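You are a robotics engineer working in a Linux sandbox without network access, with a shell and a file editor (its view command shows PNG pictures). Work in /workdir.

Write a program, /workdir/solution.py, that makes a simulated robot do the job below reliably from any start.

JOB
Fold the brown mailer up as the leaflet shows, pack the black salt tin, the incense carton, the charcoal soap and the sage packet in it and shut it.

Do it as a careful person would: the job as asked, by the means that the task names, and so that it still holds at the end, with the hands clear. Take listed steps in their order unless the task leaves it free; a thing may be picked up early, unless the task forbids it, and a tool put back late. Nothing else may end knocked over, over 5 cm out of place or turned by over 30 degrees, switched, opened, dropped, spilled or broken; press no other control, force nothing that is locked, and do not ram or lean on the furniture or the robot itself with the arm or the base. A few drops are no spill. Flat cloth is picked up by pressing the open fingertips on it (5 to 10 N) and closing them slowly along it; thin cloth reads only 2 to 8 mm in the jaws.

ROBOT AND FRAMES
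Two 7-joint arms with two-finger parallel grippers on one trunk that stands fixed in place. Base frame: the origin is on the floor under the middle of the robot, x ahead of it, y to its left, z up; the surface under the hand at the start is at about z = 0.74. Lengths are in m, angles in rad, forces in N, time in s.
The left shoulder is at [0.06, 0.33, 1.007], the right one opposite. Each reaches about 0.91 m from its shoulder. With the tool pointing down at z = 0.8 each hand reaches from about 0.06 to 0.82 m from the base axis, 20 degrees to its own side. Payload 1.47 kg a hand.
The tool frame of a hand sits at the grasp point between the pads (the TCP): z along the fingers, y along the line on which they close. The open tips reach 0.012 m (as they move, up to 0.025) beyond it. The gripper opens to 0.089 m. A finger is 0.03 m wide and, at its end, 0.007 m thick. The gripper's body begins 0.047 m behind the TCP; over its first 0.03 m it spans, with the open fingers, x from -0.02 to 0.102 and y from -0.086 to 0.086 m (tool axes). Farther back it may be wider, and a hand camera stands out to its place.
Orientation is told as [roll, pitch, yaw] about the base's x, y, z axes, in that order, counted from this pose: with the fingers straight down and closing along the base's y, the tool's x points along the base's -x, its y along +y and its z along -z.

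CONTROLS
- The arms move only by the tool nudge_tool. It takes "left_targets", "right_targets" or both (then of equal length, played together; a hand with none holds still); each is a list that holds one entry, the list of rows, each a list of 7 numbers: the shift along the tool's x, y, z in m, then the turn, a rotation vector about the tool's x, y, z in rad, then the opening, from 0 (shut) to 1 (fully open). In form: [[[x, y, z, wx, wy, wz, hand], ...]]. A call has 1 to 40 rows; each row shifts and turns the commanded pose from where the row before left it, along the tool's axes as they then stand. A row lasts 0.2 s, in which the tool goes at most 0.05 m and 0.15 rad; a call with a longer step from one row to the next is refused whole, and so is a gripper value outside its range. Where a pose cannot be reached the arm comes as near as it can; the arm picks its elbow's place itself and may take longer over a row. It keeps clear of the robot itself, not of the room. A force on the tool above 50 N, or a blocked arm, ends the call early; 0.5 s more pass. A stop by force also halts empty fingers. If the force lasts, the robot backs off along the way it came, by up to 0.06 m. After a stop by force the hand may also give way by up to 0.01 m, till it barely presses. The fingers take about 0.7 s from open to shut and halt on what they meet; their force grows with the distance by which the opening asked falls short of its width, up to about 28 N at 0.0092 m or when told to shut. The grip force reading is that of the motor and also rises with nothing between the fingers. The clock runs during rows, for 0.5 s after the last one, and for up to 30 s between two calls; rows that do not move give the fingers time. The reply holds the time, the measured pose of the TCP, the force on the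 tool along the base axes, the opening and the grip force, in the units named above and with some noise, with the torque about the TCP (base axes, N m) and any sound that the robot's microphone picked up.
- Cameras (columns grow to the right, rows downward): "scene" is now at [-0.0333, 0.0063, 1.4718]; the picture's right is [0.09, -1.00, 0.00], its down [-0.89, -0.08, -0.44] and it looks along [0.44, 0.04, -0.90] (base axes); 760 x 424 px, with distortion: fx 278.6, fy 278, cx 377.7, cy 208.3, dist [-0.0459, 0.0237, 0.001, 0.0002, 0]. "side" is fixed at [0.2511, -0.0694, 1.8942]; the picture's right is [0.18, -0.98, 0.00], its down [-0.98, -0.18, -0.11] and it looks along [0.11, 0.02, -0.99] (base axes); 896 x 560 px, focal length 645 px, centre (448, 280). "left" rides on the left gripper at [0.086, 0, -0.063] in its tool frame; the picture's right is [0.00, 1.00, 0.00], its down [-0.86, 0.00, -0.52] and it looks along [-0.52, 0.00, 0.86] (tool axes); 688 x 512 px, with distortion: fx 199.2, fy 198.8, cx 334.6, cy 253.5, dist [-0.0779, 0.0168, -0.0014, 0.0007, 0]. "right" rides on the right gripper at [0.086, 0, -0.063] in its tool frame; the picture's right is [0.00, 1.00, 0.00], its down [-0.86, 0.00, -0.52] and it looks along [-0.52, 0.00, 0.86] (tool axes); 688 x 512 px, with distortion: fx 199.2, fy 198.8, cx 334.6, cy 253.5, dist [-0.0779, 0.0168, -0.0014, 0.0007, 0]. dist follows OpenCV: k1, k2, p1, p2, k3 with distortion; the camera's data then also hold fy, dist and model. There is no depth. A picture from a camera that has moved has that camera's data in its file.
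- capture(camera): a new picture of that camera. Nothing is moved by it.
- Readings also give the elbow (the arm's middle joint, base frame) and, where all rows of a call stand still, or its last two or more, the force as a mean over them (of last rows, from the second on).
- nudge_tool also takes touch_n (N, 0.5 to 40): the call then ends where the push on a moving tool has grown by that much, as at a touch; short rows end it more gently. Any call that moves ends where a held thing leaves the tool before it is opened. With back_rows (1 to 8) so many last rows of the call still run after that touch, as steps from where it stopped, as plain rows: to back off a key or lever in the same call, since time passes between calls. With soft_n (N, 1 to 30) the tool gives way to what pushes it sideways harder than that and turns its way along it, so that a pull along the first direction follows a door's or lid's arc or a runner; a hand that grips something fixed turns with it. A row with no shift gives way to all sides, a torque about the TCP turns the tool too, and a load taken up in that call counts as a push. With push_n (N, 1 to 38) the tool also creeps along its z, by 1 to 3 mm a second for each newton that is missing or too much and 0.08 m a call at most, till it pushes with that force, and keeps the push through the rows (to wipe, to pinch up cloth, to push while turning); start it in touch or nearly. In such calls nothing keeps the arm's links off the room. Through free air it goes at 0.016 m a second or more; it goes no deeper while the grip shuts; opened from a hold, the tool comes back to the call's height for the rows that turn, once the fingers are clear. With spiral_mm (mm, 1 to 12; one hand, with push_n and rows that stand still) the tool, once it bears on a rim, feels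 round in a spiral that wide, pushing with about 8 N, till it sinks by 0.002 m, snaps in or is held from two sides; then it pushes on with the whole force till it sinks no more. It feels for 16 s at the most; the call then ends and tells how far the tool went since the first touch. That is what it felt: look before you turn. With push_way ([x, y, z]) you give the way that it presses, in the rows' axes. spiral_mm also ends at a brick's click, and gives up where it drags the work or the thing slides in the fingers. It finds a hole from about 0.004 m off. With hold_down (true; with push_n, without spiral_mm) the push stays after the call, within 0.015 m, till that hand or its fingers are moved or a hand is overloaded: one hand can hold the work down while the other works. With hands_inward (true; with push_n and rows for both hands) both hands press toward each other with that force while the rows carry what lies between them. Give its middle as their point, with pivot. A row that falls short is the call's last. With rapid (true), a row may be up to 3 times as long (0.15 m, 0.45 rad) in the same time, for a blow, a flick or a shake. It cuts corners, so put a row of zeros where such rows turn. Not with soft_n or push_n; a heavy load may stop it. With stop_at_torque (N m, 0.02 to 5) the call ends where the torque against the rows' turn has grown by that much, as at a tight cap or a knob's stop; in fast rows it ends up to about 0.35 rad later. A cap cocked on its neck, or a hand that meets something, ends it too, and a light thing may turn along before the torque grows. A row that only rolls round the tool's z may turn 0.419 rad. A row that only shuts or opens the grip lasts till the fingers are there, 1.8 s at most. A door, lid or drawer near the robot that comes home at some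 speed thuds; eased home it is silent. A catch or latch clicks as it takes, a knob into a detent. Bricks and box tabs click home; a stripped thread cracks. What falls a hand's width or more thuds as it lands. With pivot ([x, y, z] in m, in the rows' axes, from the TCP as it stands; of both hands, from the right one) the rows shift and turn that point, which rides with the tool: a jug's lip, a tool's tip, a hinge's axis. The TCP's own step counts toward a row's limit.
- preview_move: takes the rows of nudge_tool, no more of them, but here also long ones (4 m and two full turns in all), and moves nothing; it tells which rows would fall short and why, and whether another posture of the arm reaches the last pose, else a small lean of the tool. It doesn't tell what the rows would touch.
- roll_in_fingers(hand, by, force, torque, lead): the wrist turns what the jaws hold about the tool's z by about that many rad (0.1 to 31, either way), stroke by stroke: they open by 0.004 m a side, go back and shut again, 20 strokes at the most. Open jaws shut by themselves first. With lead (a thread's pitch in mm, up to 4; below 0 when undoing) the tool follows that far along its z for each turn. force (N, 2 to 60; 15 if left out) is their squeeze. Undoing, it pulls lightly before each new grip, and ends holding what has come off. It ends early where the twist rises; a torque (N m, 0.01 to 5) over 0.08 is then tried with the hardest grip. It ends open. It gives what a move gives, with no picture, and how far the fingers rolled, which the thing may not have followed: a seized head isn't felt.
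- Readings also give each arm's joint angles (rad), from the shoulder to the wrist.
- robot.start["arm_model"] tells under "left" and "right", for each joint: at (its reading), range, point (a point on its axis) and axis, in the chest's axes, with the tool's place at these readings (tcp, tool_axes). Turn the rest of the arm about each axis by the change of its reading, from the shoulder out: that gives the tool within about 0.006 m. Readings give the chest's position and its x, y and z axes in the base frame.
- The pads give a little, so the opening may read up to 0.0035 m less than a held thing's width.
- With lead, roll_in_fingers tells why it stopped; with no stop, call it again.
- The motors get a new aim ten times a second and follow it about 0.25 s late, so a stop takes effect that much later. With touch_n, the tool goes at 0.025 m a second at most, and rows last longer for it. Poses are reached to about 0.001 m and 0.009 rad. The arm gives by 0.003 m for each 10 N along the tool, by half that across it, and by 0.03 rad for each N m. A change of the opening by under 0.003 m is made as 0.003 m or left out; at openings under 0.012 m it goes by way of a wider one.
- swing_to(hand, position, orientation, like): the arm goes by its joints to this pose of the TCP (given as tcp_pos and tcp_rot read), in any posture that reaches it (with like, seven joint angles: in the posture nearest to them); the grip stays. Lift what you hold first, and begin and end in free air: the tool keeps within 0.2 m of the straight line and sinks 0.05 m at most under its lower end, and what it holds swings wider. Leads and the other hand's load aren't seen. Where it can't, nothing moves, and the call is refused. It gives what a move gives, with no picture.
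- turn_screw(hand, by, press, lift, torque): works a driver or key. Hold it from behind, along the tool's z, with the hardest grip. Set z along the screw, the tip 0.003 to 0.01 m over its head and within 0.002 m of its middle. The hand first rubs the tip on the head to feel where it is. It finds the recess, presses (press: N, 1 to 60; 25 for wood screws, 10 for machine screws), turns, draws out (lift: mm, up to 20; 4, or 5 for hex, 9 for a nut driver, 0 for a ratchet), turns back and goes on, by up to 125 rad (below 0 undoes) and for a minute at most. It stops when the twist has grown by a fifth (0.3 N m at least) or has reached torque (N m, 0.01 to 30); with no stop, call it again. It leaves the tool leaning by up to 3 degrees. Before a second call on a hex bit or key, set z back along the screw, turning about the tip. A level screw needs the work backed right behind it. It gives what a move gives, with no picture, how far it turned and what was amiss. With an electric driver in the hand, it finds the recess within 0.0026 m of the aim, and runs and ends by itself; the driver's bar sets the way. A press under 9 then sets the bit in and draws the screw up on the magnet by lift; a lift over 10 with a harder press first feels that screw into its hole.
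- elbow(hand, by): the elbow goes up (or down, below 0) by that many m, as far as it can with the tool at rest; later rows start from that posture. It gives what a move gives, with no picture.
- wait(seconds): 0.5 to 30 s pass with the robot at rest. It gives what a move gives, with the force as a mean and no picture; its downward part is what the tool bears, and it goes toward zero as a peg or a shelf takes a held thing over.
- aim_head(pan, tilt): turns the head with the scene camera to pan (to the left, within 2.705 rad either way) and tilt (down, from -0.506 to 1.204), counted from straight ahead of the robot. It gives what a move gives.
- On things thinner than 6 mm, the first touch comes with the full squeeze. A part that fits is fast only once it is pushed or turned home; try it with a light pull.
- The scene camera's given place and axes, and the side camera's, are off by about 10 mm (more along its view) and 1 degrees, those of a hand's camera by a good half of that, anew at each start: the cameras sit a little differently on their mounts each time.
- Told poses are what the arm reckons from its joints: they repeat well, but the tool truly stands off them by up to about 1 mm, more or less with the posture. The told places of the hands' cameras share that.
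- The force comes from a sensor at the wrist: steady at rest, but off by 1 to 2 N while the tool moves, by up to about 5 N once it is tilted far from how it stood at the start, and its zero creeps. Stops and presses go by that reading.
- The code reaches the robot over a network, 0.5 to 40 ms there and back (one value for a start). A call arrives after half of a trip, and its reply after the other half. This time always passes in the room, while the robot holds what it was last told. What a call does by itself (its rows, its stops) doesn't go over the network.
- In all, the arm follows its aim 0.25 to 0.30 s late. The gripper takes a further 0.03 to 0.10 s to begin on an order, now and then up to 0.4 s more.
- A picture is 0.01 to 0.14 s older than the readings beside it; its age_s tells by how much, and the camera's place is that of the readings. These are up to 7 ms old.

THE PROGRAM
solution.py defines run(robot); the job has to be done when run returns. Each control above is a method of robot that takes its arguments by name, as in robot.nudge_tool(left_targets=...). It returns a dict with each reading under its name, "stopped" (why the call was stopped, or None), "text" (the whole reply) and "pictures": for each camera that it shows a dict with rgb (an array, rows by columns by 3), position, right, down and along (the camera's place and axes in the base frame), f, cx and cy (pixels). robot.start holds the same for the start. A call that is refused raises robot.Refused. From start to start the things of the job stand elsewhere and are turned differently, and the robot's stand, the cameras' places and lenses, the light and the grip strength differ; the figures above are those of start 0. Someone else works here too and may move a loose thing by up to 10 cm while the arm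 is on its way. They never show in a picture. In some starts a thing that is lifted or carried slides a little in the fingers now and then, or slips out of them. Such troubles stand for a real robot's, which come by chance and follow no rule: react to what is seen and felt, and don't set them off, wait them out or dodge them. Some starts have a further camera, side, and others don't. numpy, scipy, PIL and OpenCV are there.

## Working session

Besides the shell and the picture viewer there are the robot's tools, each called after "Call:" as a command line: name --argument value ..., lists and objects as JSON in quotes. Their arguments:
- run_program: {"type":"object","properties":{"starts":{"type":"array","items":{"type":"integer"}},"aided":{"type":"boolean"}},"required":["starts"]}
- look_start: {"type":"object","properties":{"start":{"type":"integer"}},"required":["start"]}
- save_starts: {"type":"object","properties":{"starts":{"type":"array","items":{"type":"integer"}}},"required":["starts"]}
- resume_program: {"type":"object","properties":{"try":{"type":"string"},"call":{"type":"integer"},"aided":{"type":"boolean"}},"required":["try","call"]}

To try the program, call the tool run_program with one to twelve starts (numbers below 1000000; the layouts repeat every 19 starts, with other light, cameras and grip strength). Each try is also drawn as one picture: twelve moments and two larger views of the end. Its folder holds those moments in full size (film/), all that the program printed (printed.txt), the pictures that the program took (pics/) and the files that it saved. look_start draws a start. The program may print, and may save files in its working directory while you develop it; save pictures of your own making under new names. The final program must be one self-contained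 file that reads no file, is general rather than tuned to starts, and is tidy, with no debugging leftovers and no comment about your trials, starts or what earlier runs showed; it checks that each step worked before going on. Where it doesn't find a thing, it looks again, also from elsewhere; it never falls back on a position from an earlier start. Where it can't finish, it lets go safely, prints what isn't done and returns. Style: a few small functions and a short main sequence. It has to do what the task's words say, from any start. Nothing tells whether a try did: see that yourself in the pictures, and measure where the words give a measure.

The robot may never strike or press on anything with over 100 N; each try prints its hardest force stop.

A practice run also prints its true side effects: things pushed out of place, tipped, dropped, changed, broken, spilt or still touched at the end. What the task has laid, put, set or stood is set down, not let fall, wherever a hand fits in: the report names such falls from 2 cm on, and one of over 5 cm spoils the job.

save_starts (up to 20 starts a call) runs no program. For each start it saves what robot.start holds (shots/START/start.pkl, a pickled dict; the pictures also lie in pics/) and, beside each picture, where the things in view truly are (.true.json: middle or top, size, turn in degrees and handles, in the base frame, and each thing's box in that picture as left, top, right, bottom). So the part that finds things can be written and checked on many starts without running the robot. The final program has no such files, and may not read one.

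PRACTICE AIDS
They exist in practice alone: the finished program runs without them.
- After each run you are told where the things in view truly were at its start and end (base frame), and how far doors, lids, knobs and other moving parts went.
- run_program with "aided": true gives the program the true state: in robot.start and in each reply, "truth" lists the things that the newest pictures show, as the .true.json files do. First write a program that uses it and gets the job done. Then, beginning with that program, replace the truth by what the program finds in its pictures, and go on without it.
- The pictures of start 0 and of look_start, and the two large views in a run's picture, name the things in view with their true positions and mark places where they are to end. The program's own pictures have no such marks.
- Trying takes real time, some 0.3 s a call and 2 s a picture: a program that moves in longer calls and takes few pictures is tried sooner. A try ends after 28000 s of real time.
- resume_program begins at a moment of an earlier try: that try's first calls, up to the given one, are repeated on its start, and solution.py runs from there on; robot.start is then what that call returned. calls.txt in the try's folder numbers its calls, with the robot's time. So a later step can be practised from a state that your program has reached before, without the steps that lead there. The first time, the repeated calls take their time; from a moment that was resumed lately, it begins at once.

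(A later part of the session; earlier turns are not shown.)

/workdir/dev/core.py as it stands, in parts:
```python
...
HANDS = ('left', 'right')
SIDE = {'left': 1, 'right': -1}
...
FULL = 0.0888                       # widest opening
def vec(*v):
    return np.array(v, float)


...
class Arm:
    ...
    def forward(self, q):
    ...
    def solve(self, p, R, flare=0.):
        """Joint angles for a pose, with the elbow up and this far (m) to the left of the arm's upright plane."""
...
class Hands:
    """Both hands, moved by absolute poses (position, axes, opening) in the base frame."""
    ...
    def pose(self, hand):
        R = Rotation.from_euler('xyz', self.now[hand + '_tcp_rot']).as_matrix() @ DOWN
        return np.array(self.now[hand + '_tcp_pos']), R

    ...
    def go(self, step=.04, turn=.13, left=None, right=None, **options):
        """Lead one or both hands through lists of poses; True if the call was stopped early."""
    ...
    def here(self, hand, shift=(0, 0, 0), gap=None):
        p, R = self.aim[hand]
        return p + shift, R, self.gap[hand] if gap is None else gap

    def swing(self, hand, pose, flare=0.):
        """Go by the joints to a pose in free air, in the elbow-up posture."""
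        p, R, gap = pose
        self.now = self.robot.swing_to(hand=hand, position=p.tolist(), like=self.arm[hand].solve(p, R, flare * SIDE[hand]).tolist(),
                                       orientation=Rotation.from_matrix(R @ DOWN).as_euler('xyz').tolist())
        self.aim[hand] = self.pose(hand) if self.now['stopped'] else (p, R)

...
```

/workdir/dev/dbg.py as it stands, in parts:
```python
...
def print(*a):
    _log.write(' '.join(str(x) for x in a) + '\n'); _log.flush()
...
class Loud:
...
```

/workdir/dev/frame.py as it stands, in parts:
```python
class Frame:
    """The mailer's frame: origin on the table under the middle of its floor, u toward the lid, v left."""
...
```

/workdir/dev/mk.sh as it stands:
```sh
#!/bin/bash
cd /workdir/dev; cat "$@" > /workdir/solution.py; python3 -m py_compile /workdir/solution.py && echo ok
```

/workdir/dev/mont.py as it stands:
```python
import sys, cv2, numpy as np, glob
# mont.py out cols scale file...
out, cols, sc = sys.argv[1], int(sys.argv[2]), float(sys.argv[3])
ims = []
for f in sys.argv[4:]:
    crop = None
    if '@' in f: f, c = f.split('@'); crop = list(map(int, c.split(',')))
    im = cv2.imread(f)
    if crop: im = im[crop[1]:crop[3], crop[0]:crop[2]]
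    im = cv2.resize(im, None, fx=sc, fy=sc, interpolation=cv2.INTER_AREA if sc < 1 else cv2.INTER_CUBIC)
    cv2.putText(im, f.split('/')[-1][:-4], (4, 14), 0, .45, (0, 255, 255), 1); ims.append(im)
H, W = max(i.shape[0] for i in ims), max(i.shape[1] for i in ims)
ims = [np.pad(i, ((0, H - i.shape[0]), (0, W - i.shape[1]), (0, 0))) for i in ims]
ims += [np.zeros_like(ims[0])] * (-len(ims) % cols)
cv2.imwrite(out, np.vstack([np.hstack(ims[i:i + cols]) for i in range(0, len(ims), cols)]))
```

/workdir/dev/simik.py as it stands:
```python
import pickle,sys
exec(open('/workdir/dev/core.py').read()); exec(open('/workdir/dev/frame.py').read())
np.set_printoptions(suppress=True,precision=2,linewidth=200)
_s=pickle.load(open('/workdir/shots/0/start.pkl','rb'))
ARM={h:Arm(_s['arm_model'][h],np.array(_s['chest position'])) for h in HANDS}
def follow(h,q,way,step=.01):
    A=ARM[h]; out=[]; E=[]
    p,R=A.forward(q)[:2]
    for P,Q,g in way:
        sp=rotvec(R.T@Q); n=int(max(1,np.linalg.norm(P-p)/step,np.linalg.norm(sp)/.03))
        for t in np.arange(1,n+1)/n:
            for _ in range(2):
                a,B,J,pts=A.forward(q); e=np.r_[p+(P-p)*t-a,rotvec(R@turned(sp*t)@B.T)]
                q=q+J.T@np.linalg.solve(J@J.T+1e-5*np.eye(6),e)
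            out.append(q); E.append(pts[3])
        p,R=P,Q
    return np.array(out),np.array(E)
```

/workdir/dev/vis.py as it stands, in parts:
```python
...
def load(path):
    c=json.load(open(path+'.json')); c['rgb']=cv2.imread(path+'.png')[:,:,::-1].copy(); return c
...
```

View /workdir/tmp/m.png

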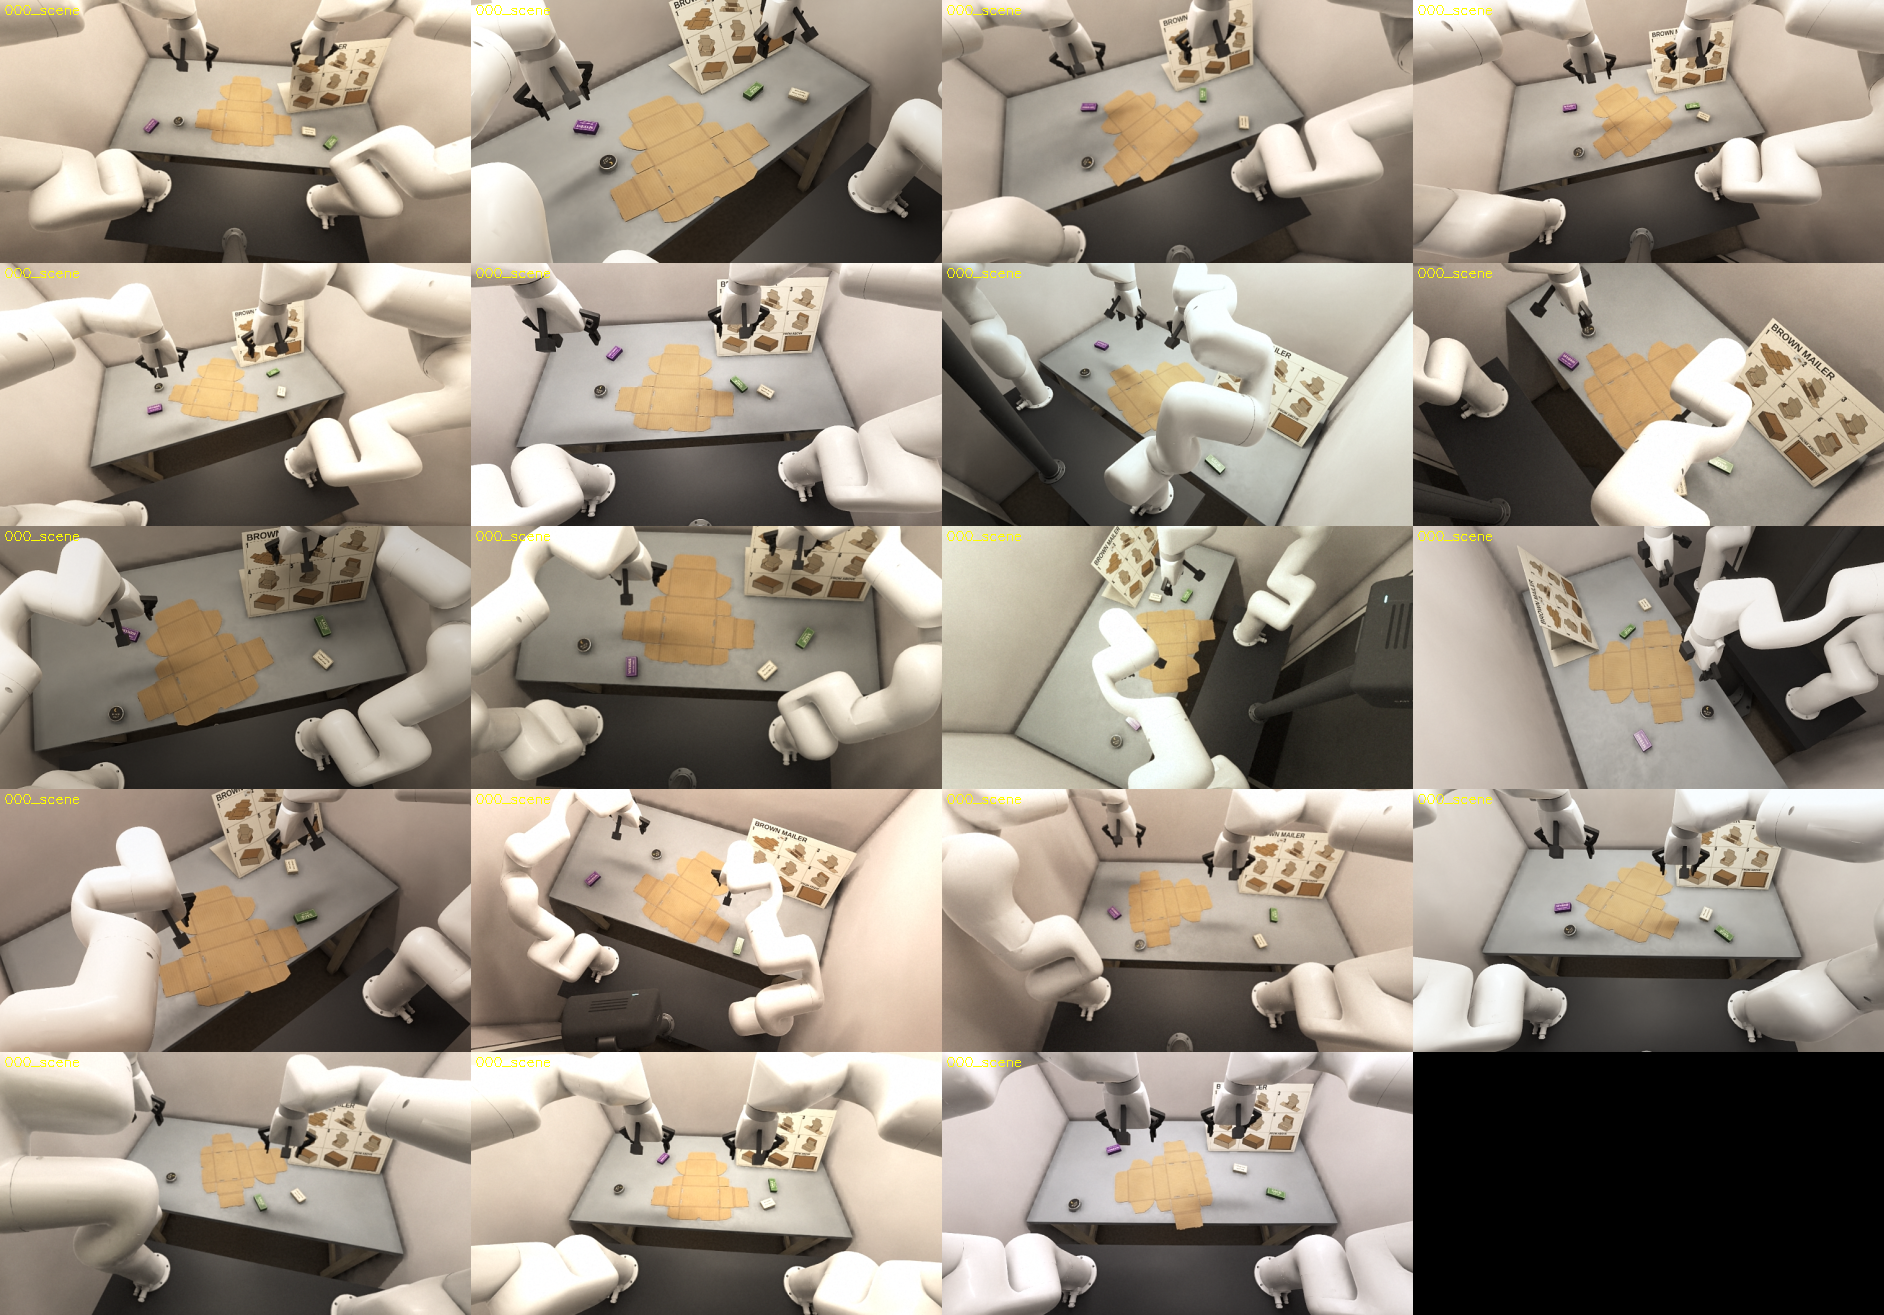

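```bash
cd /workdir; dev/py dev/mont.py tmp/m.png 4 0.68 $(for s in 0 5 8 10 13 16; do echo shots/$s/pics/000_left.png shots/$s/pics/000_right.png; done)
```

```text
(no output)
```

View /workdir/tmp/m.png

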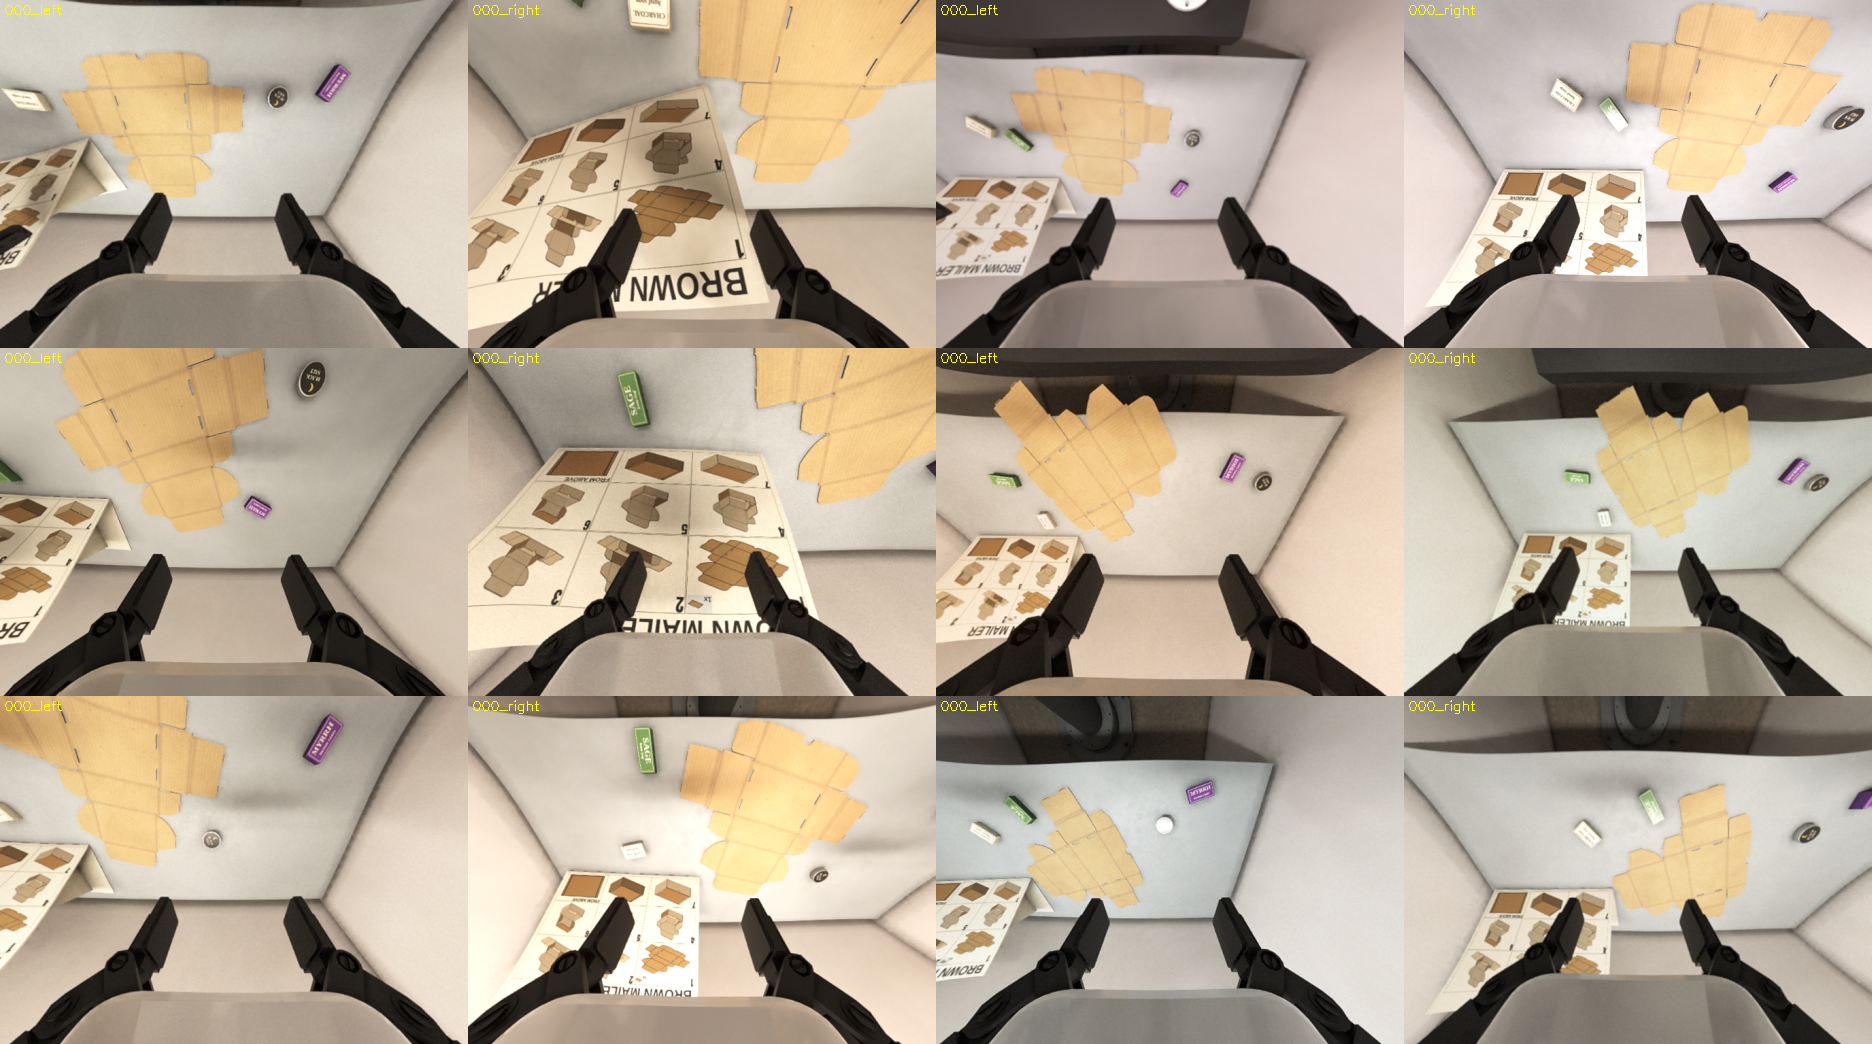

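```bash
cd /workdir
cat >> dev/dbg.py <<'E'
import pickle
_shots = []
def shot(b, hand, tag=''):
    r = b.robot.capture(camera=hand)
    p = dict(r['pictures'][hand]); rgb = p.pop('rgb')
    _shots.append(dict(tag=tag, hand=hand, pic=p, png=cv2.imencode('.png', rgb)[1], truth=r.get('truth'), n=b.robot.n, now={k: v for k, v in b.now.items() if k.startswith(('left', 'right'))}))
    pickle.dump(_shots, open('shots.pkl', 'wb'))
    return r
E
cat > dev/e24.py <<'E'
def run(robot):
    b = Hands(Loud(robot)); B = Frame((0, 0, 0), 0)
    print(robot.start['pictures']['left'].keys())
    b.go(**{h: [b.here(h, (0, 0, 1.1 - b.pose(h)[0][2])), (vec(.38, SIDE[h] * .22, 1.12), b.aim[h][1], FULL)] for h in HANDS})
    for x, y, z, yaw in ((.36, .22, 1.13, 15), (.38, .25, 1.1, 90), (.36, .22, 1.03, 180), (.35, .18, .95, 270)):
        if yaw == 15:
            for h in HANDS: b.swing(h, B.pose((x, SIDE[h] * y, z), SIDE[h] * yaw, (0, 0), FULL))
        else:
            b.go(**{h: [B.pose((x, SIDE[h] * y, z), SIDE[h] * yaw, (0, 0), FULL)] for h in HANDS})
        for h in HANDS: shot(b, h, yaw); st(b, h)
    shot(b, 'scene')
E
cd dev; ./mk.sh core.py dbg.py frame.py e24.py; cd ..; cat > tmp/c4.py <<'E'
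exec(open('/workdir/dev/simik.py').read())
B=Frame((0,0,0),0)
for s in range(19):
    st=pickle.load(open('/workdir/shots/%d/start.pkl'%s,'rb')); o=[]
    for h in HANDS:
        q=np.array(st[h+'_joint angles']); p,R=ARM[h].forward(q)[:2]
        Q,E=follow(h,q,[(vec(p[0],p[1],1.1),R,0),(vec(.38,SIDE[h]*.22,1.12),R,0)],.03)
        o.append((np.round(np.abs(E[[0,-1],1]),2).tolist(),round(np.abs(E[:,1]).max(),2),round(np.abs(Q[:,6]).max(),1),np.round(st[h+'_tcp_rot'],1).tolist()))
    print(s,o)
h='left'; P=[B.pose((x,y,z),yaw,(0,0),FULL) for x, y, z, yaw in ((.36, .22, 1.13, 15), (.38, .25, 1.1, 90), (.36, .22, 1.03, 180), (.35, .18, .95, 270))]
Q,E=follow(h,ARM[h].solve(*P[0][:2]),P[1:]); print(Q.min(0),Q.max(0),E.max(0),np.array(ARM[h].range).T)
E
dev/py tmp/c4.py
```

```text
ok
0 [([0.39, 0.43], np.float64(0.43), np.float64(2.6), [0.0, 0.0, 0.0]), ([0.44, 0.5], np.float64(0.5), np.float64(2.6), [0.0, 0.0, 0.0])]
1 [([0.36, 0.22], np.float64(0.36), np.float64(3.2), [0.0, 0.0, 0.0]), ([0.5, 0.48], np.float64(0.5), np.float64(2.7), [0.0, 0.0, 0.0])]
2 [([0.3, 0.31], np.float64(0.31), np.float64(3.0), [0.0, 0.0, 0.0]), ([0.5, 0.48], np.float64(0.5), np.float64(2.4), [0.0, 0.0, 0.0])]
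3 [([0.29, 0.36], np.float64(0.36), np.float64(2.8), [0.0, 0.0, 0.0]), ([0.46, 0.45], np.float64(0.46), np.float64(2.7), [-0.0, 0.0, 0.0])]
4 [([0.31, 0.37], np.float64(0.37), np.float64(2.8), [0.0, 0.0, 0.0]), ([0.5, 0.48], np.float64(0.5), np.float64(2.4), [0.0, -0.0, 0.0])]
5 [([0.47, 0.43], np.float64(0.47), np.float64(2.6), [0.0, 0.0, 0.0]), ([0.39, 0.48], np.float64(0.48), np.float64(2.5), [0.0, 0.0, 0.0])]
6 [([0.32, 0.37], np.float64(0.37), np.float64(2.8), [0.0, 0.0, 0.0]), ([0.44, 0.48], np.float64(0.48), np.float64(2.4), [-0.0, 0.0, 0.0])]
7 [([0.39, 0.39], np.float64(0.39), np.float64(2.7), [0.0, 0.0, 0.0]), ([0.33, 0.37], np.float64(0.37), np.float64(2.8), [0.0, -0.0, 0.0])]
8 [([0.32, 0.38], np.float64(0.38), np.float64(2.8), [0.0, 0.0, 0.0]), ([0.5, 0.5], np.float64(0.5), np.float64(2.7), [0.0, 0.0, 0.0])]
9 [([0.34, 0.41], np.float64(0.41), np.float64(2.6), [0.0, 0.0, 0.0]), ([0.45, 0.49], np.float64(0.49), np.float64(2.7), [0.0, 0.0, 0.0])]
10 [([0.33, 0.38], np.float64(0.38), np.float64(2.7), [-0.0, -0.0, 0.0]), ([0.5, 0.48], np.float64(0.5), np.float64(2.4), [0.0, -0.0, -0.0])]
11 [([0.32, 0.37], np.float64(0.37), np.float64(2.8), [0.0, 0.0, 0.0]), ([0.45, 0.48], np.float64(0.48), np.float64(2.4), [-0.0, -0.0, 0.0])]
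12 [([0.32, 0.37], np.float64(0.37), np.float64(2.8), [0.0, 0.0, 0.0]), ([0.44, 0.47], np.float64(0.47), np.float64(2.8), [0.0, 0.0, 0.0])]
13 [([0.47, 0.49], np.float64(0.49), np.float64(2.7), [0.0, 0.0, 0.0]), ([0.31, 0.36], np.float64(0.36), np.float64(2.8), [0.0, 0.0, 0.0])]
14 [([0.36, 0.23], np.float64(0.36), np.float64(3.2), [0.0, 0.0, 0.0]), ([0.39, 0.48], np.float64(0.48), np.float64(2.5), [0.0, 0.0, 0.0])]
15 [([0.43, 0.47], np.float64(0.47), np.float64(2.6), [0.0, 0.0, 0.0]), ([0.31, 0.36], np.float64(0.36), np.float64(2.8), [0.0, 0.0, 0.0])]
16 [([0.21, 0.14], np.float64(0.21), np.float64(2.8), [0.0, 0.0, 0.0]), ([0.29, 0.36], np.float64(0.36), np.float64(2.8), [0.0, 0.0, 0.0])]
17 [([0.38, 0.39], np.float64(0.39), np.float64(2.7), [-0.0, 0.0, 0.0]), ([0.36, 0.41], np.float64(0.41), np.float64(2.6), [0.0, 0.0, 0.0])]
18 [([0.39, 0.43], np.float64(0.43), np.float64(2.6), [0.0, 0.0, 0.0]), ([0.41, 0.48], np.float64(0.48), np.float64(2.5), [0.0, 0.0, 0.0])]
[-0.59 -0.81  0.    2.    0.    1.32 -2.5 ] [ 0.34 -0.49  0.87  2.47  0.61  1.63  1.49] [-0.03  0.36  1.29] [[-3.05 -2.02 -3.05 -0.05 -3.05 -1.66 -3.05]
 [ 3.05  2.06  3.05  3.16  3.05  3.11  3.05]]
```

```bash
cd /workdir; ls dev dev/keep; wc -l dev/*.py
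```

```text
dev:
box.py
core.py
dbg.py
e1.py
e10.py
e11.py
e12.py
e13.py
e14.py
e15.py
e16.py
e17.py
e18.py
e19.py
e2.py
e20.py
e21.py
e22.py
e23.py
e24.py
e3.py
e4.py
e5.py
e6.py
e7.py
e8.py
e9.py
fold.py
frame.py
jl.py
keep
kin.py
last.sh
lib0.py
log.sh
mk.sh
mont.py
pack.py
py
shut.py
simik.py
vis.py

dev/keep:
core.py
e20.py
e21.py
e22.py
fold.py
frame.py
pack.py
shut.py
   67 dev/box.py
  146 dev/core.py
   64 dev/dbg.py
   26 dev/e1.py
   21 dev/e10.py
    7 dev/e11.py
    4 dev/e12.py
   22 dev/e13.py
    4 dev/e14.py
   14 dev/e15.py
    9 dev/e16.py
   14 dev/e17.py
   24 dev/e18.py
   10 dev/e19.py
   32 dev/e2.py
    8 dev/e20.py
    7 dev/e21.py
   20 dev/e22.py
   17 dev/e23.py
   11 dev/e24.py
    8 dev/e3.py
   19 dev/e4.py
   25 dev/e5.py
   39 dev/e6.py
   22 dev/e7.py
   36 dev/e8.py
   57 dev/e9.py
  192 dev/fold.py
   36 dev/frame.py
    7 dev/jl.py
   26 dev/kin.py
   84 dev/lib0.py
   15 dev/mont.py
   48 dev/pack.py
   52 dev/shut.py
   17 dev/simik.py
   17 dev/vis.py
 1227 total
```

```bash
cd /workdir/dev; cat core.py frame.py dbg.py
```

```text
import numpy as np, cv2
from scipy.spatial.transform import Rotation

HANDS = ('left', 'right')
SIDE = {'left': 1, 'right': -1}
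DOWN = np.diag([-1., 1., -1.])      # tool axes with the fingers straight down
FULL = 0.0888                       # widest opening


def vec(*v):
    return np.array(v, float)


def rot(axis, deg):
    return Rotation.from_euler(axis, deg, degrees=True).as_matrix()


def rotvec(R):
    return Rotation.from_matrix(R).as_rotvec()


def turned(v):
    return Rotation.from_rotvec(v).as_matrix()


def reach(gap):
    """How far the fingertips stand beyond the TCP at this opening."""
    return np.sqrt(.055 ** 2 - (gap / 2 - .0089) ** 2) - .0299


class Arm:
    """Kinematics of one arm, from the robot's own model."""

    def __init__(self, model, chest):
        self.at, self.range = np.array(model['at']), np.array(model['range'])
        self.points = np.array(model['point']) + chest
        self.axes = np.array(model['axis']) / np.linalg.norm(model['axis'], axis=1)[:, None]
        self.tcp = np.array(model['tcp']) + chest
        self.R = Rotation.from_matrix(np.array(model['tool_axes']).T).as_matrix()

    def forward(self, q):
        R, t, points, axes = np.eye(3), np.zeros(3), [], []
        for point, axis, Q in zip(self.points, self.axes, turned(self.axes * (q - self.at)[:, None])):
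            points.append(R @ point + t)
            axes.append(R @ axis)
            t, R = t + R @ (point - Q @ point), R @ Q
        p, points, axes = R @ self.tcp + t, np.array(points), np.array(axes)
        return p, R @ self.R, np.vstack([np.cross(axes, p - points).T, axes.T]), points

    def solve(self, p, R, flare=0.):
        """Joint angles for a pose, with the elbow up and this far (m) to the left of the arm's upright plane."""
        out = p - R[:, 2] * .2 - self.points[0]
        across = vec(-out[1], out[0], 0) / np.hypot(*out[:2])
        q = vec(np.arctan2(out[1], out[0]) * self.axes[0][2], 0, 0, 2.2, 0, 1, 0)
        q[6] = rotvec(self.forward(q)[1].T @ R)[2] * np.sign(self.axes[6] @ self.R[:, 2])
        for _ in range(100):
            a, B, J, points = self.forward(q)
            err = np.r_[p - a, .3 * rotvec(R @ B.T), flare - (points[3] - points[0]) @ across]
            elbow = np.cross(J[3:].T, points[3] - points) @ across * (np.arange(7) < 3)
            J = np.vstack([J[:3], .3 * J[3:], elbow])
            if np.abs(err).max() < 1e-4:
                break
            step = J.T @ np.linalg.solve(J @ J.T + 2e-4 * np.eye(7), err)
            q += step * min(1, .4 / np.abs(step).max())
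        q[[4, 6]] = (q[[4, 6]] + np.pi) % (2 * np.pi) - np.pi
        return q


class Hands:
    """Both hands, moved by absolute poses (position, axes, opening) in the base frame."""

    def __init__(self, robot):
        self.robot, self.now = robot, robot.start
        chest = np.array(robot.start['chest position'])
        self.arm = {h: Arm(robot.start['arm_model'][h], chest) for h in HANDS}
        self.aim = {h: self.pose(h) for h in HANDS}
        self.gap = {h: self.now[h + '_opening'] for h in HANDS}
        self.clicks = 0

    def pose(self, hand):
        R = Rotation.from_euler('xyz', self.now[hand + '_tcp_rot']).as_matrix() @ DOWN
        return np.array(self.now[hand + '_tcp_pos']), R

    def force(self, hand):
        return np.array(self.now[hand + '_force'])

    def rows(self, hand, way, step, turn):
        (p, R), gap, out = self.aim[hand], self.gap[hand], []
        for q, Q, g in way:
            spin = rotvec(R.T @ Q)
            n = int(max(1, np.ceil(np.linalg.norm(q - p) / step - 1e-6), np.ceil(np.linalg.norm(spin) / turn)))
            out += [(p + (q - p) * t, R @ turned(spin * t), gap + (g - gap) * t) for t in np.arange(1, n + 1) / n]
            p, R, gap = q, Q, g
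        return out

    def go(self, step=.04, turn=.13, left=None, right=None, **options):
        """Lead one or both hands through lists of poses; True if the call was stopped early."""
        ways = {h: self.rows(h, w, step, turn) for h, w in zip(HANDS, (left, right)) if w}
        count = max(map(len, ways.values()))
        for first in range(0, count, 40):
            targets = {}
            for hand, way in ways.items():
                (p, R), rows = self.aim[hand], []
                for q, Q, gap in (way + way[-1:] * (count - len(way)))[first:first + 40]:
                    rows.append([*(R.T @ (q - p)), *rotvec(R.T @ Q), np.clip(gap / FULL, 0, 1)])
                    p, R = q, Q
                self.aim[hand], self.gap[hand] = (p, R), gap
                targets[hand + '_targets'] = [np.array(rows).tolist()]
            self.now = self.robot.nudge_tool(**targets, **options)
            self.clicks += str(self.now.get('heard')).count('click')
            if self.now['stopped'] or 'push_n' in options:
                self.aim.update({h: self.pose(h) for h in ways})
            if self.now['stopped']:
                return True
        return False

    def move(self, hand, way, **options):
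        return self.go(**{hand: way}, **options)

    def here(self, hand, shift=(0, 0, 0), gap=None):
        p, R = self.aim[hand]
        return p + shift, R, self.gap[hand] if gap is None else gap

    def swing(self, hand, pose, flare=0.):
        """Go by the joints to a pose in free air, in the elbow-up posture."""
        p, R, gap = pose
        self.now = self.robot.swing_to(hand=hand, position=p.tolist(), like=self.arm[hand].solve(p, R, flare * SIDE[hand]).tolist(),
                                       orientation=Rotation.from_matrix(R @ DOWN).as_euler('xyz').tolist())
        self.aim[hand] = self.pose(hand) if self.now['stopped'] else (p, R)

    def touch(self, hand, shift, force=3, step=.04):
        return self.move(hand, [self.here(hand, shift)], touch_n=force, step=step)

    def settle(self, hand, pose):
        """Go to a pose in free air and take up any difference between the robot's aim and ours."""
        self.move(hand, [pose])
        self.aim[hand] = self.pose(hand)
        self.move(hand, [pose])

    def hold_down(self, hand, force=20):
        """Press on what lies just under the fingertips, without pushing it aside, and keep pressing."""
        self.touch(hand, (0, 0, -.03))
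        down = dict(push_way=(self.aim[hand][1].T @ vec(0, 0, -1)).tolist(), hold_down=True)
        for share in (.5, 1, 1):
            ease = self.force(hand) * vec(1, 1, 0) * (2 if share == 1 and self.force(hand)[2] < .7 * force else 1) * .0005
            self.move(hand, [self.here(hand, ease)] * 5, push_n=force * share, **down)


class Frame:
    """The mailer's frame: origin on the table under the middle of its floor, u toward the lid, v left."""

    def __init__(self, origin, yaw):
        self.origin, self.yaw, self.R = np.array(origin, float), yaw, rot('z', yaw)

    def point(self, u, v, z):
        return self.origin + self.R @ vec(u, v, z)

    def pose(self, at, yaw=0, lean=(0, 0), gap=0., finger=0):
        """The pose that puts a fingertip (-1, 1, or 0 for between them) at a point; the wrist leans toward u, v."""
        R = self.R @ turned(np.radians([-lean[1], lean[0], 0])) @ rot('z', yaw) @ DOWN
        return self.point(*at) - R @ vec(0, finger * gap / 2, reach(gap)), R, gap

    def tip(self, pose, gap, finger=0):
        return self.R.T @ (pose[0] + pose[1] @ vec(0, finger * gap / 2, reach(gap)) - self.origin)


class Crease:
    """A level crease of the mailer, worked by the outer finger of a hand that closes across it."""

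    def __init__(self, frame, at, out, yaw):
        self.frame, self.at, self.out, self.yaw = frame, vec(*at), vec(*out), yaw
        self.finger = np.sign(rot('z', yaw)[:2, 1] @ self.out)

    def place(self, d, z, lean=3, gap=FULL):
        return self.frame.pose((*(self.at + self.out * d), z), self.yaw, self.out * lean, gap, self.finger)

    def arc(self, r, deg, lean=3, gap=FULL, z=0.):
        return self.place(r * np.cos(np.radians(deg)), z + r * np.sin(np.radians(deg)), lean, gap)

    def tip(self, pose, gap=FULL):
        p = self.frame.tip(pose, gap, self.finger)
        return (p[:2] - self.at) @ self.out, p[2]

import json, time
np.set_printoptions(suppress=True, precision=4, linewidth=200)
_joints = open('joints.txt', 'w')
_log = open('log.txt', 'w')
def print(*a):
    _log.write(' '.join(str(x) for x in a) + '\n'); _log.flush()
def st(b, h, tag=''):
    r = b.now
    extra = r['text'].split('chest axes')[1].split('\n')[1:]
    extra = [e[:110] for e in extra if not e.startswith(('head pan', 'stops so')) and 'changed by as much' not in e]
    print(tag, h[0], np.array(r[h + '_tcp_pos']), 'err', np.round(1000*(np.array(r[h + '_tcp_pos'])-b.aim[h][0]),1), 'F', r[h + '_force'], 'op', r[h + '_opening'], 'ely', r[h + '_elbow'][1], 'j7', r[h+"_joint angles"][6])
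TH = {}
def ang(b, cams=('side', 'scene'), tag=''):
    th = {}
    for c in cams:
        r = b.robot.capture(camera=c)
        for t in r.get('truth') or []: th[t['name']] = t
    TH.update(th)
    short = lambda n: ''.join(w[0] for w in n.replace('brown mailer ', '').split())
    m = th.get('brown mailer', {})
    for w, e in (('back', 'back'), ('front', 'front')):
        for s in ('left', 'right'):
            t = th.get('brown mailer %s %s ear' % (s, e))
            if t and 'brown mailer %s wall' % w not in th and abs(t['axis'][2]) > .01:
                a = np.array(t['axis']) * np.sign(t['axis'][2])
                th['brown mailer %s wall' % w] = {'now': round(np.degrees(np.arctan2(a[2], a[0] * (1 if w == 'back' else -1))), 1)}
    print(tag, 'M', m.get('centre'), m.get('yaw'), m.get('tilt'), ' '.join('%s=%g' % (short(n), t['now']) for n, t in sorted(th.items()) if abs(t.get('now', 0)) > .25))
    return th
def true_frame(b):
    th = ang(b, ('side', 'scene'), 'frame')
    m = th['brown mailer']
    return Frame((m['centre'][0], m['centre'][1], .74), m['yaw'] + 90)
class Loud:
    def __init__(self, robot):
        self.robot, self.start, self.n = robot, robot.start, 0
    def __getattr__(self, name):
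        def call(**k):
            self.n += 1
            r = getattr(self.robot, name)(**k)
            if name != 'capture' and 'chest axes' in r['text']:
                _joints.write(json.dumps({'n': self.n, 'call': name, **{k: v for k, v in r.items() if k.startswith(('left', 'right', 'time'))}}) + '\n'); _joints.flush()
                for e in r['text'].split('chest axes')[1].split('\n')[1:]:
                    if not e.startswith(('head pan', 'stops so')) and 'changed by as much' not in e: print('  #%d %s: %s' % (self.n, name[:5], e[:260]))
            return r
        return call
_go = Hands.go
def _loud_go(self, *a, **k):
    r = _go(self, *a, **k)
    if r and 'limit' in self.now['stopped']: raise RuntimeError(self.now['stopped'])
    for h in HANDS:
        if k.get(h):
            e = 1000 * (self.pose(h)[0] - self.aim[h][0])
            if np.abs(e).max() > 6 and np.abs(self.force(h)).max() < 3: print('  SHORT', h, self.pose(h)[0], np.round(e, 1), self.now[h + '_joint angles'], self.now['stopped'])
    return r
Hands.go = _loud_go
import pickle
_shots = []
def shot(b, hand, tag=''):
    r = b.robot.capture(camera=hand)
    p = dict(r['pictures'][hand]); rgb = p.pop('rgb')
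    _shots.append(dict(tag=tag, hand=hand, pic=p, png=cv2.imencode('.png', rgb)[1], truth=r.get('truth'), n=b.robot.n, now={k: v for k, v in b.now.items() if k.startswith(('left', 'right'))}))
    pickle.dump(_shots, open('shots.pkl', 'wb'))
    return r
```

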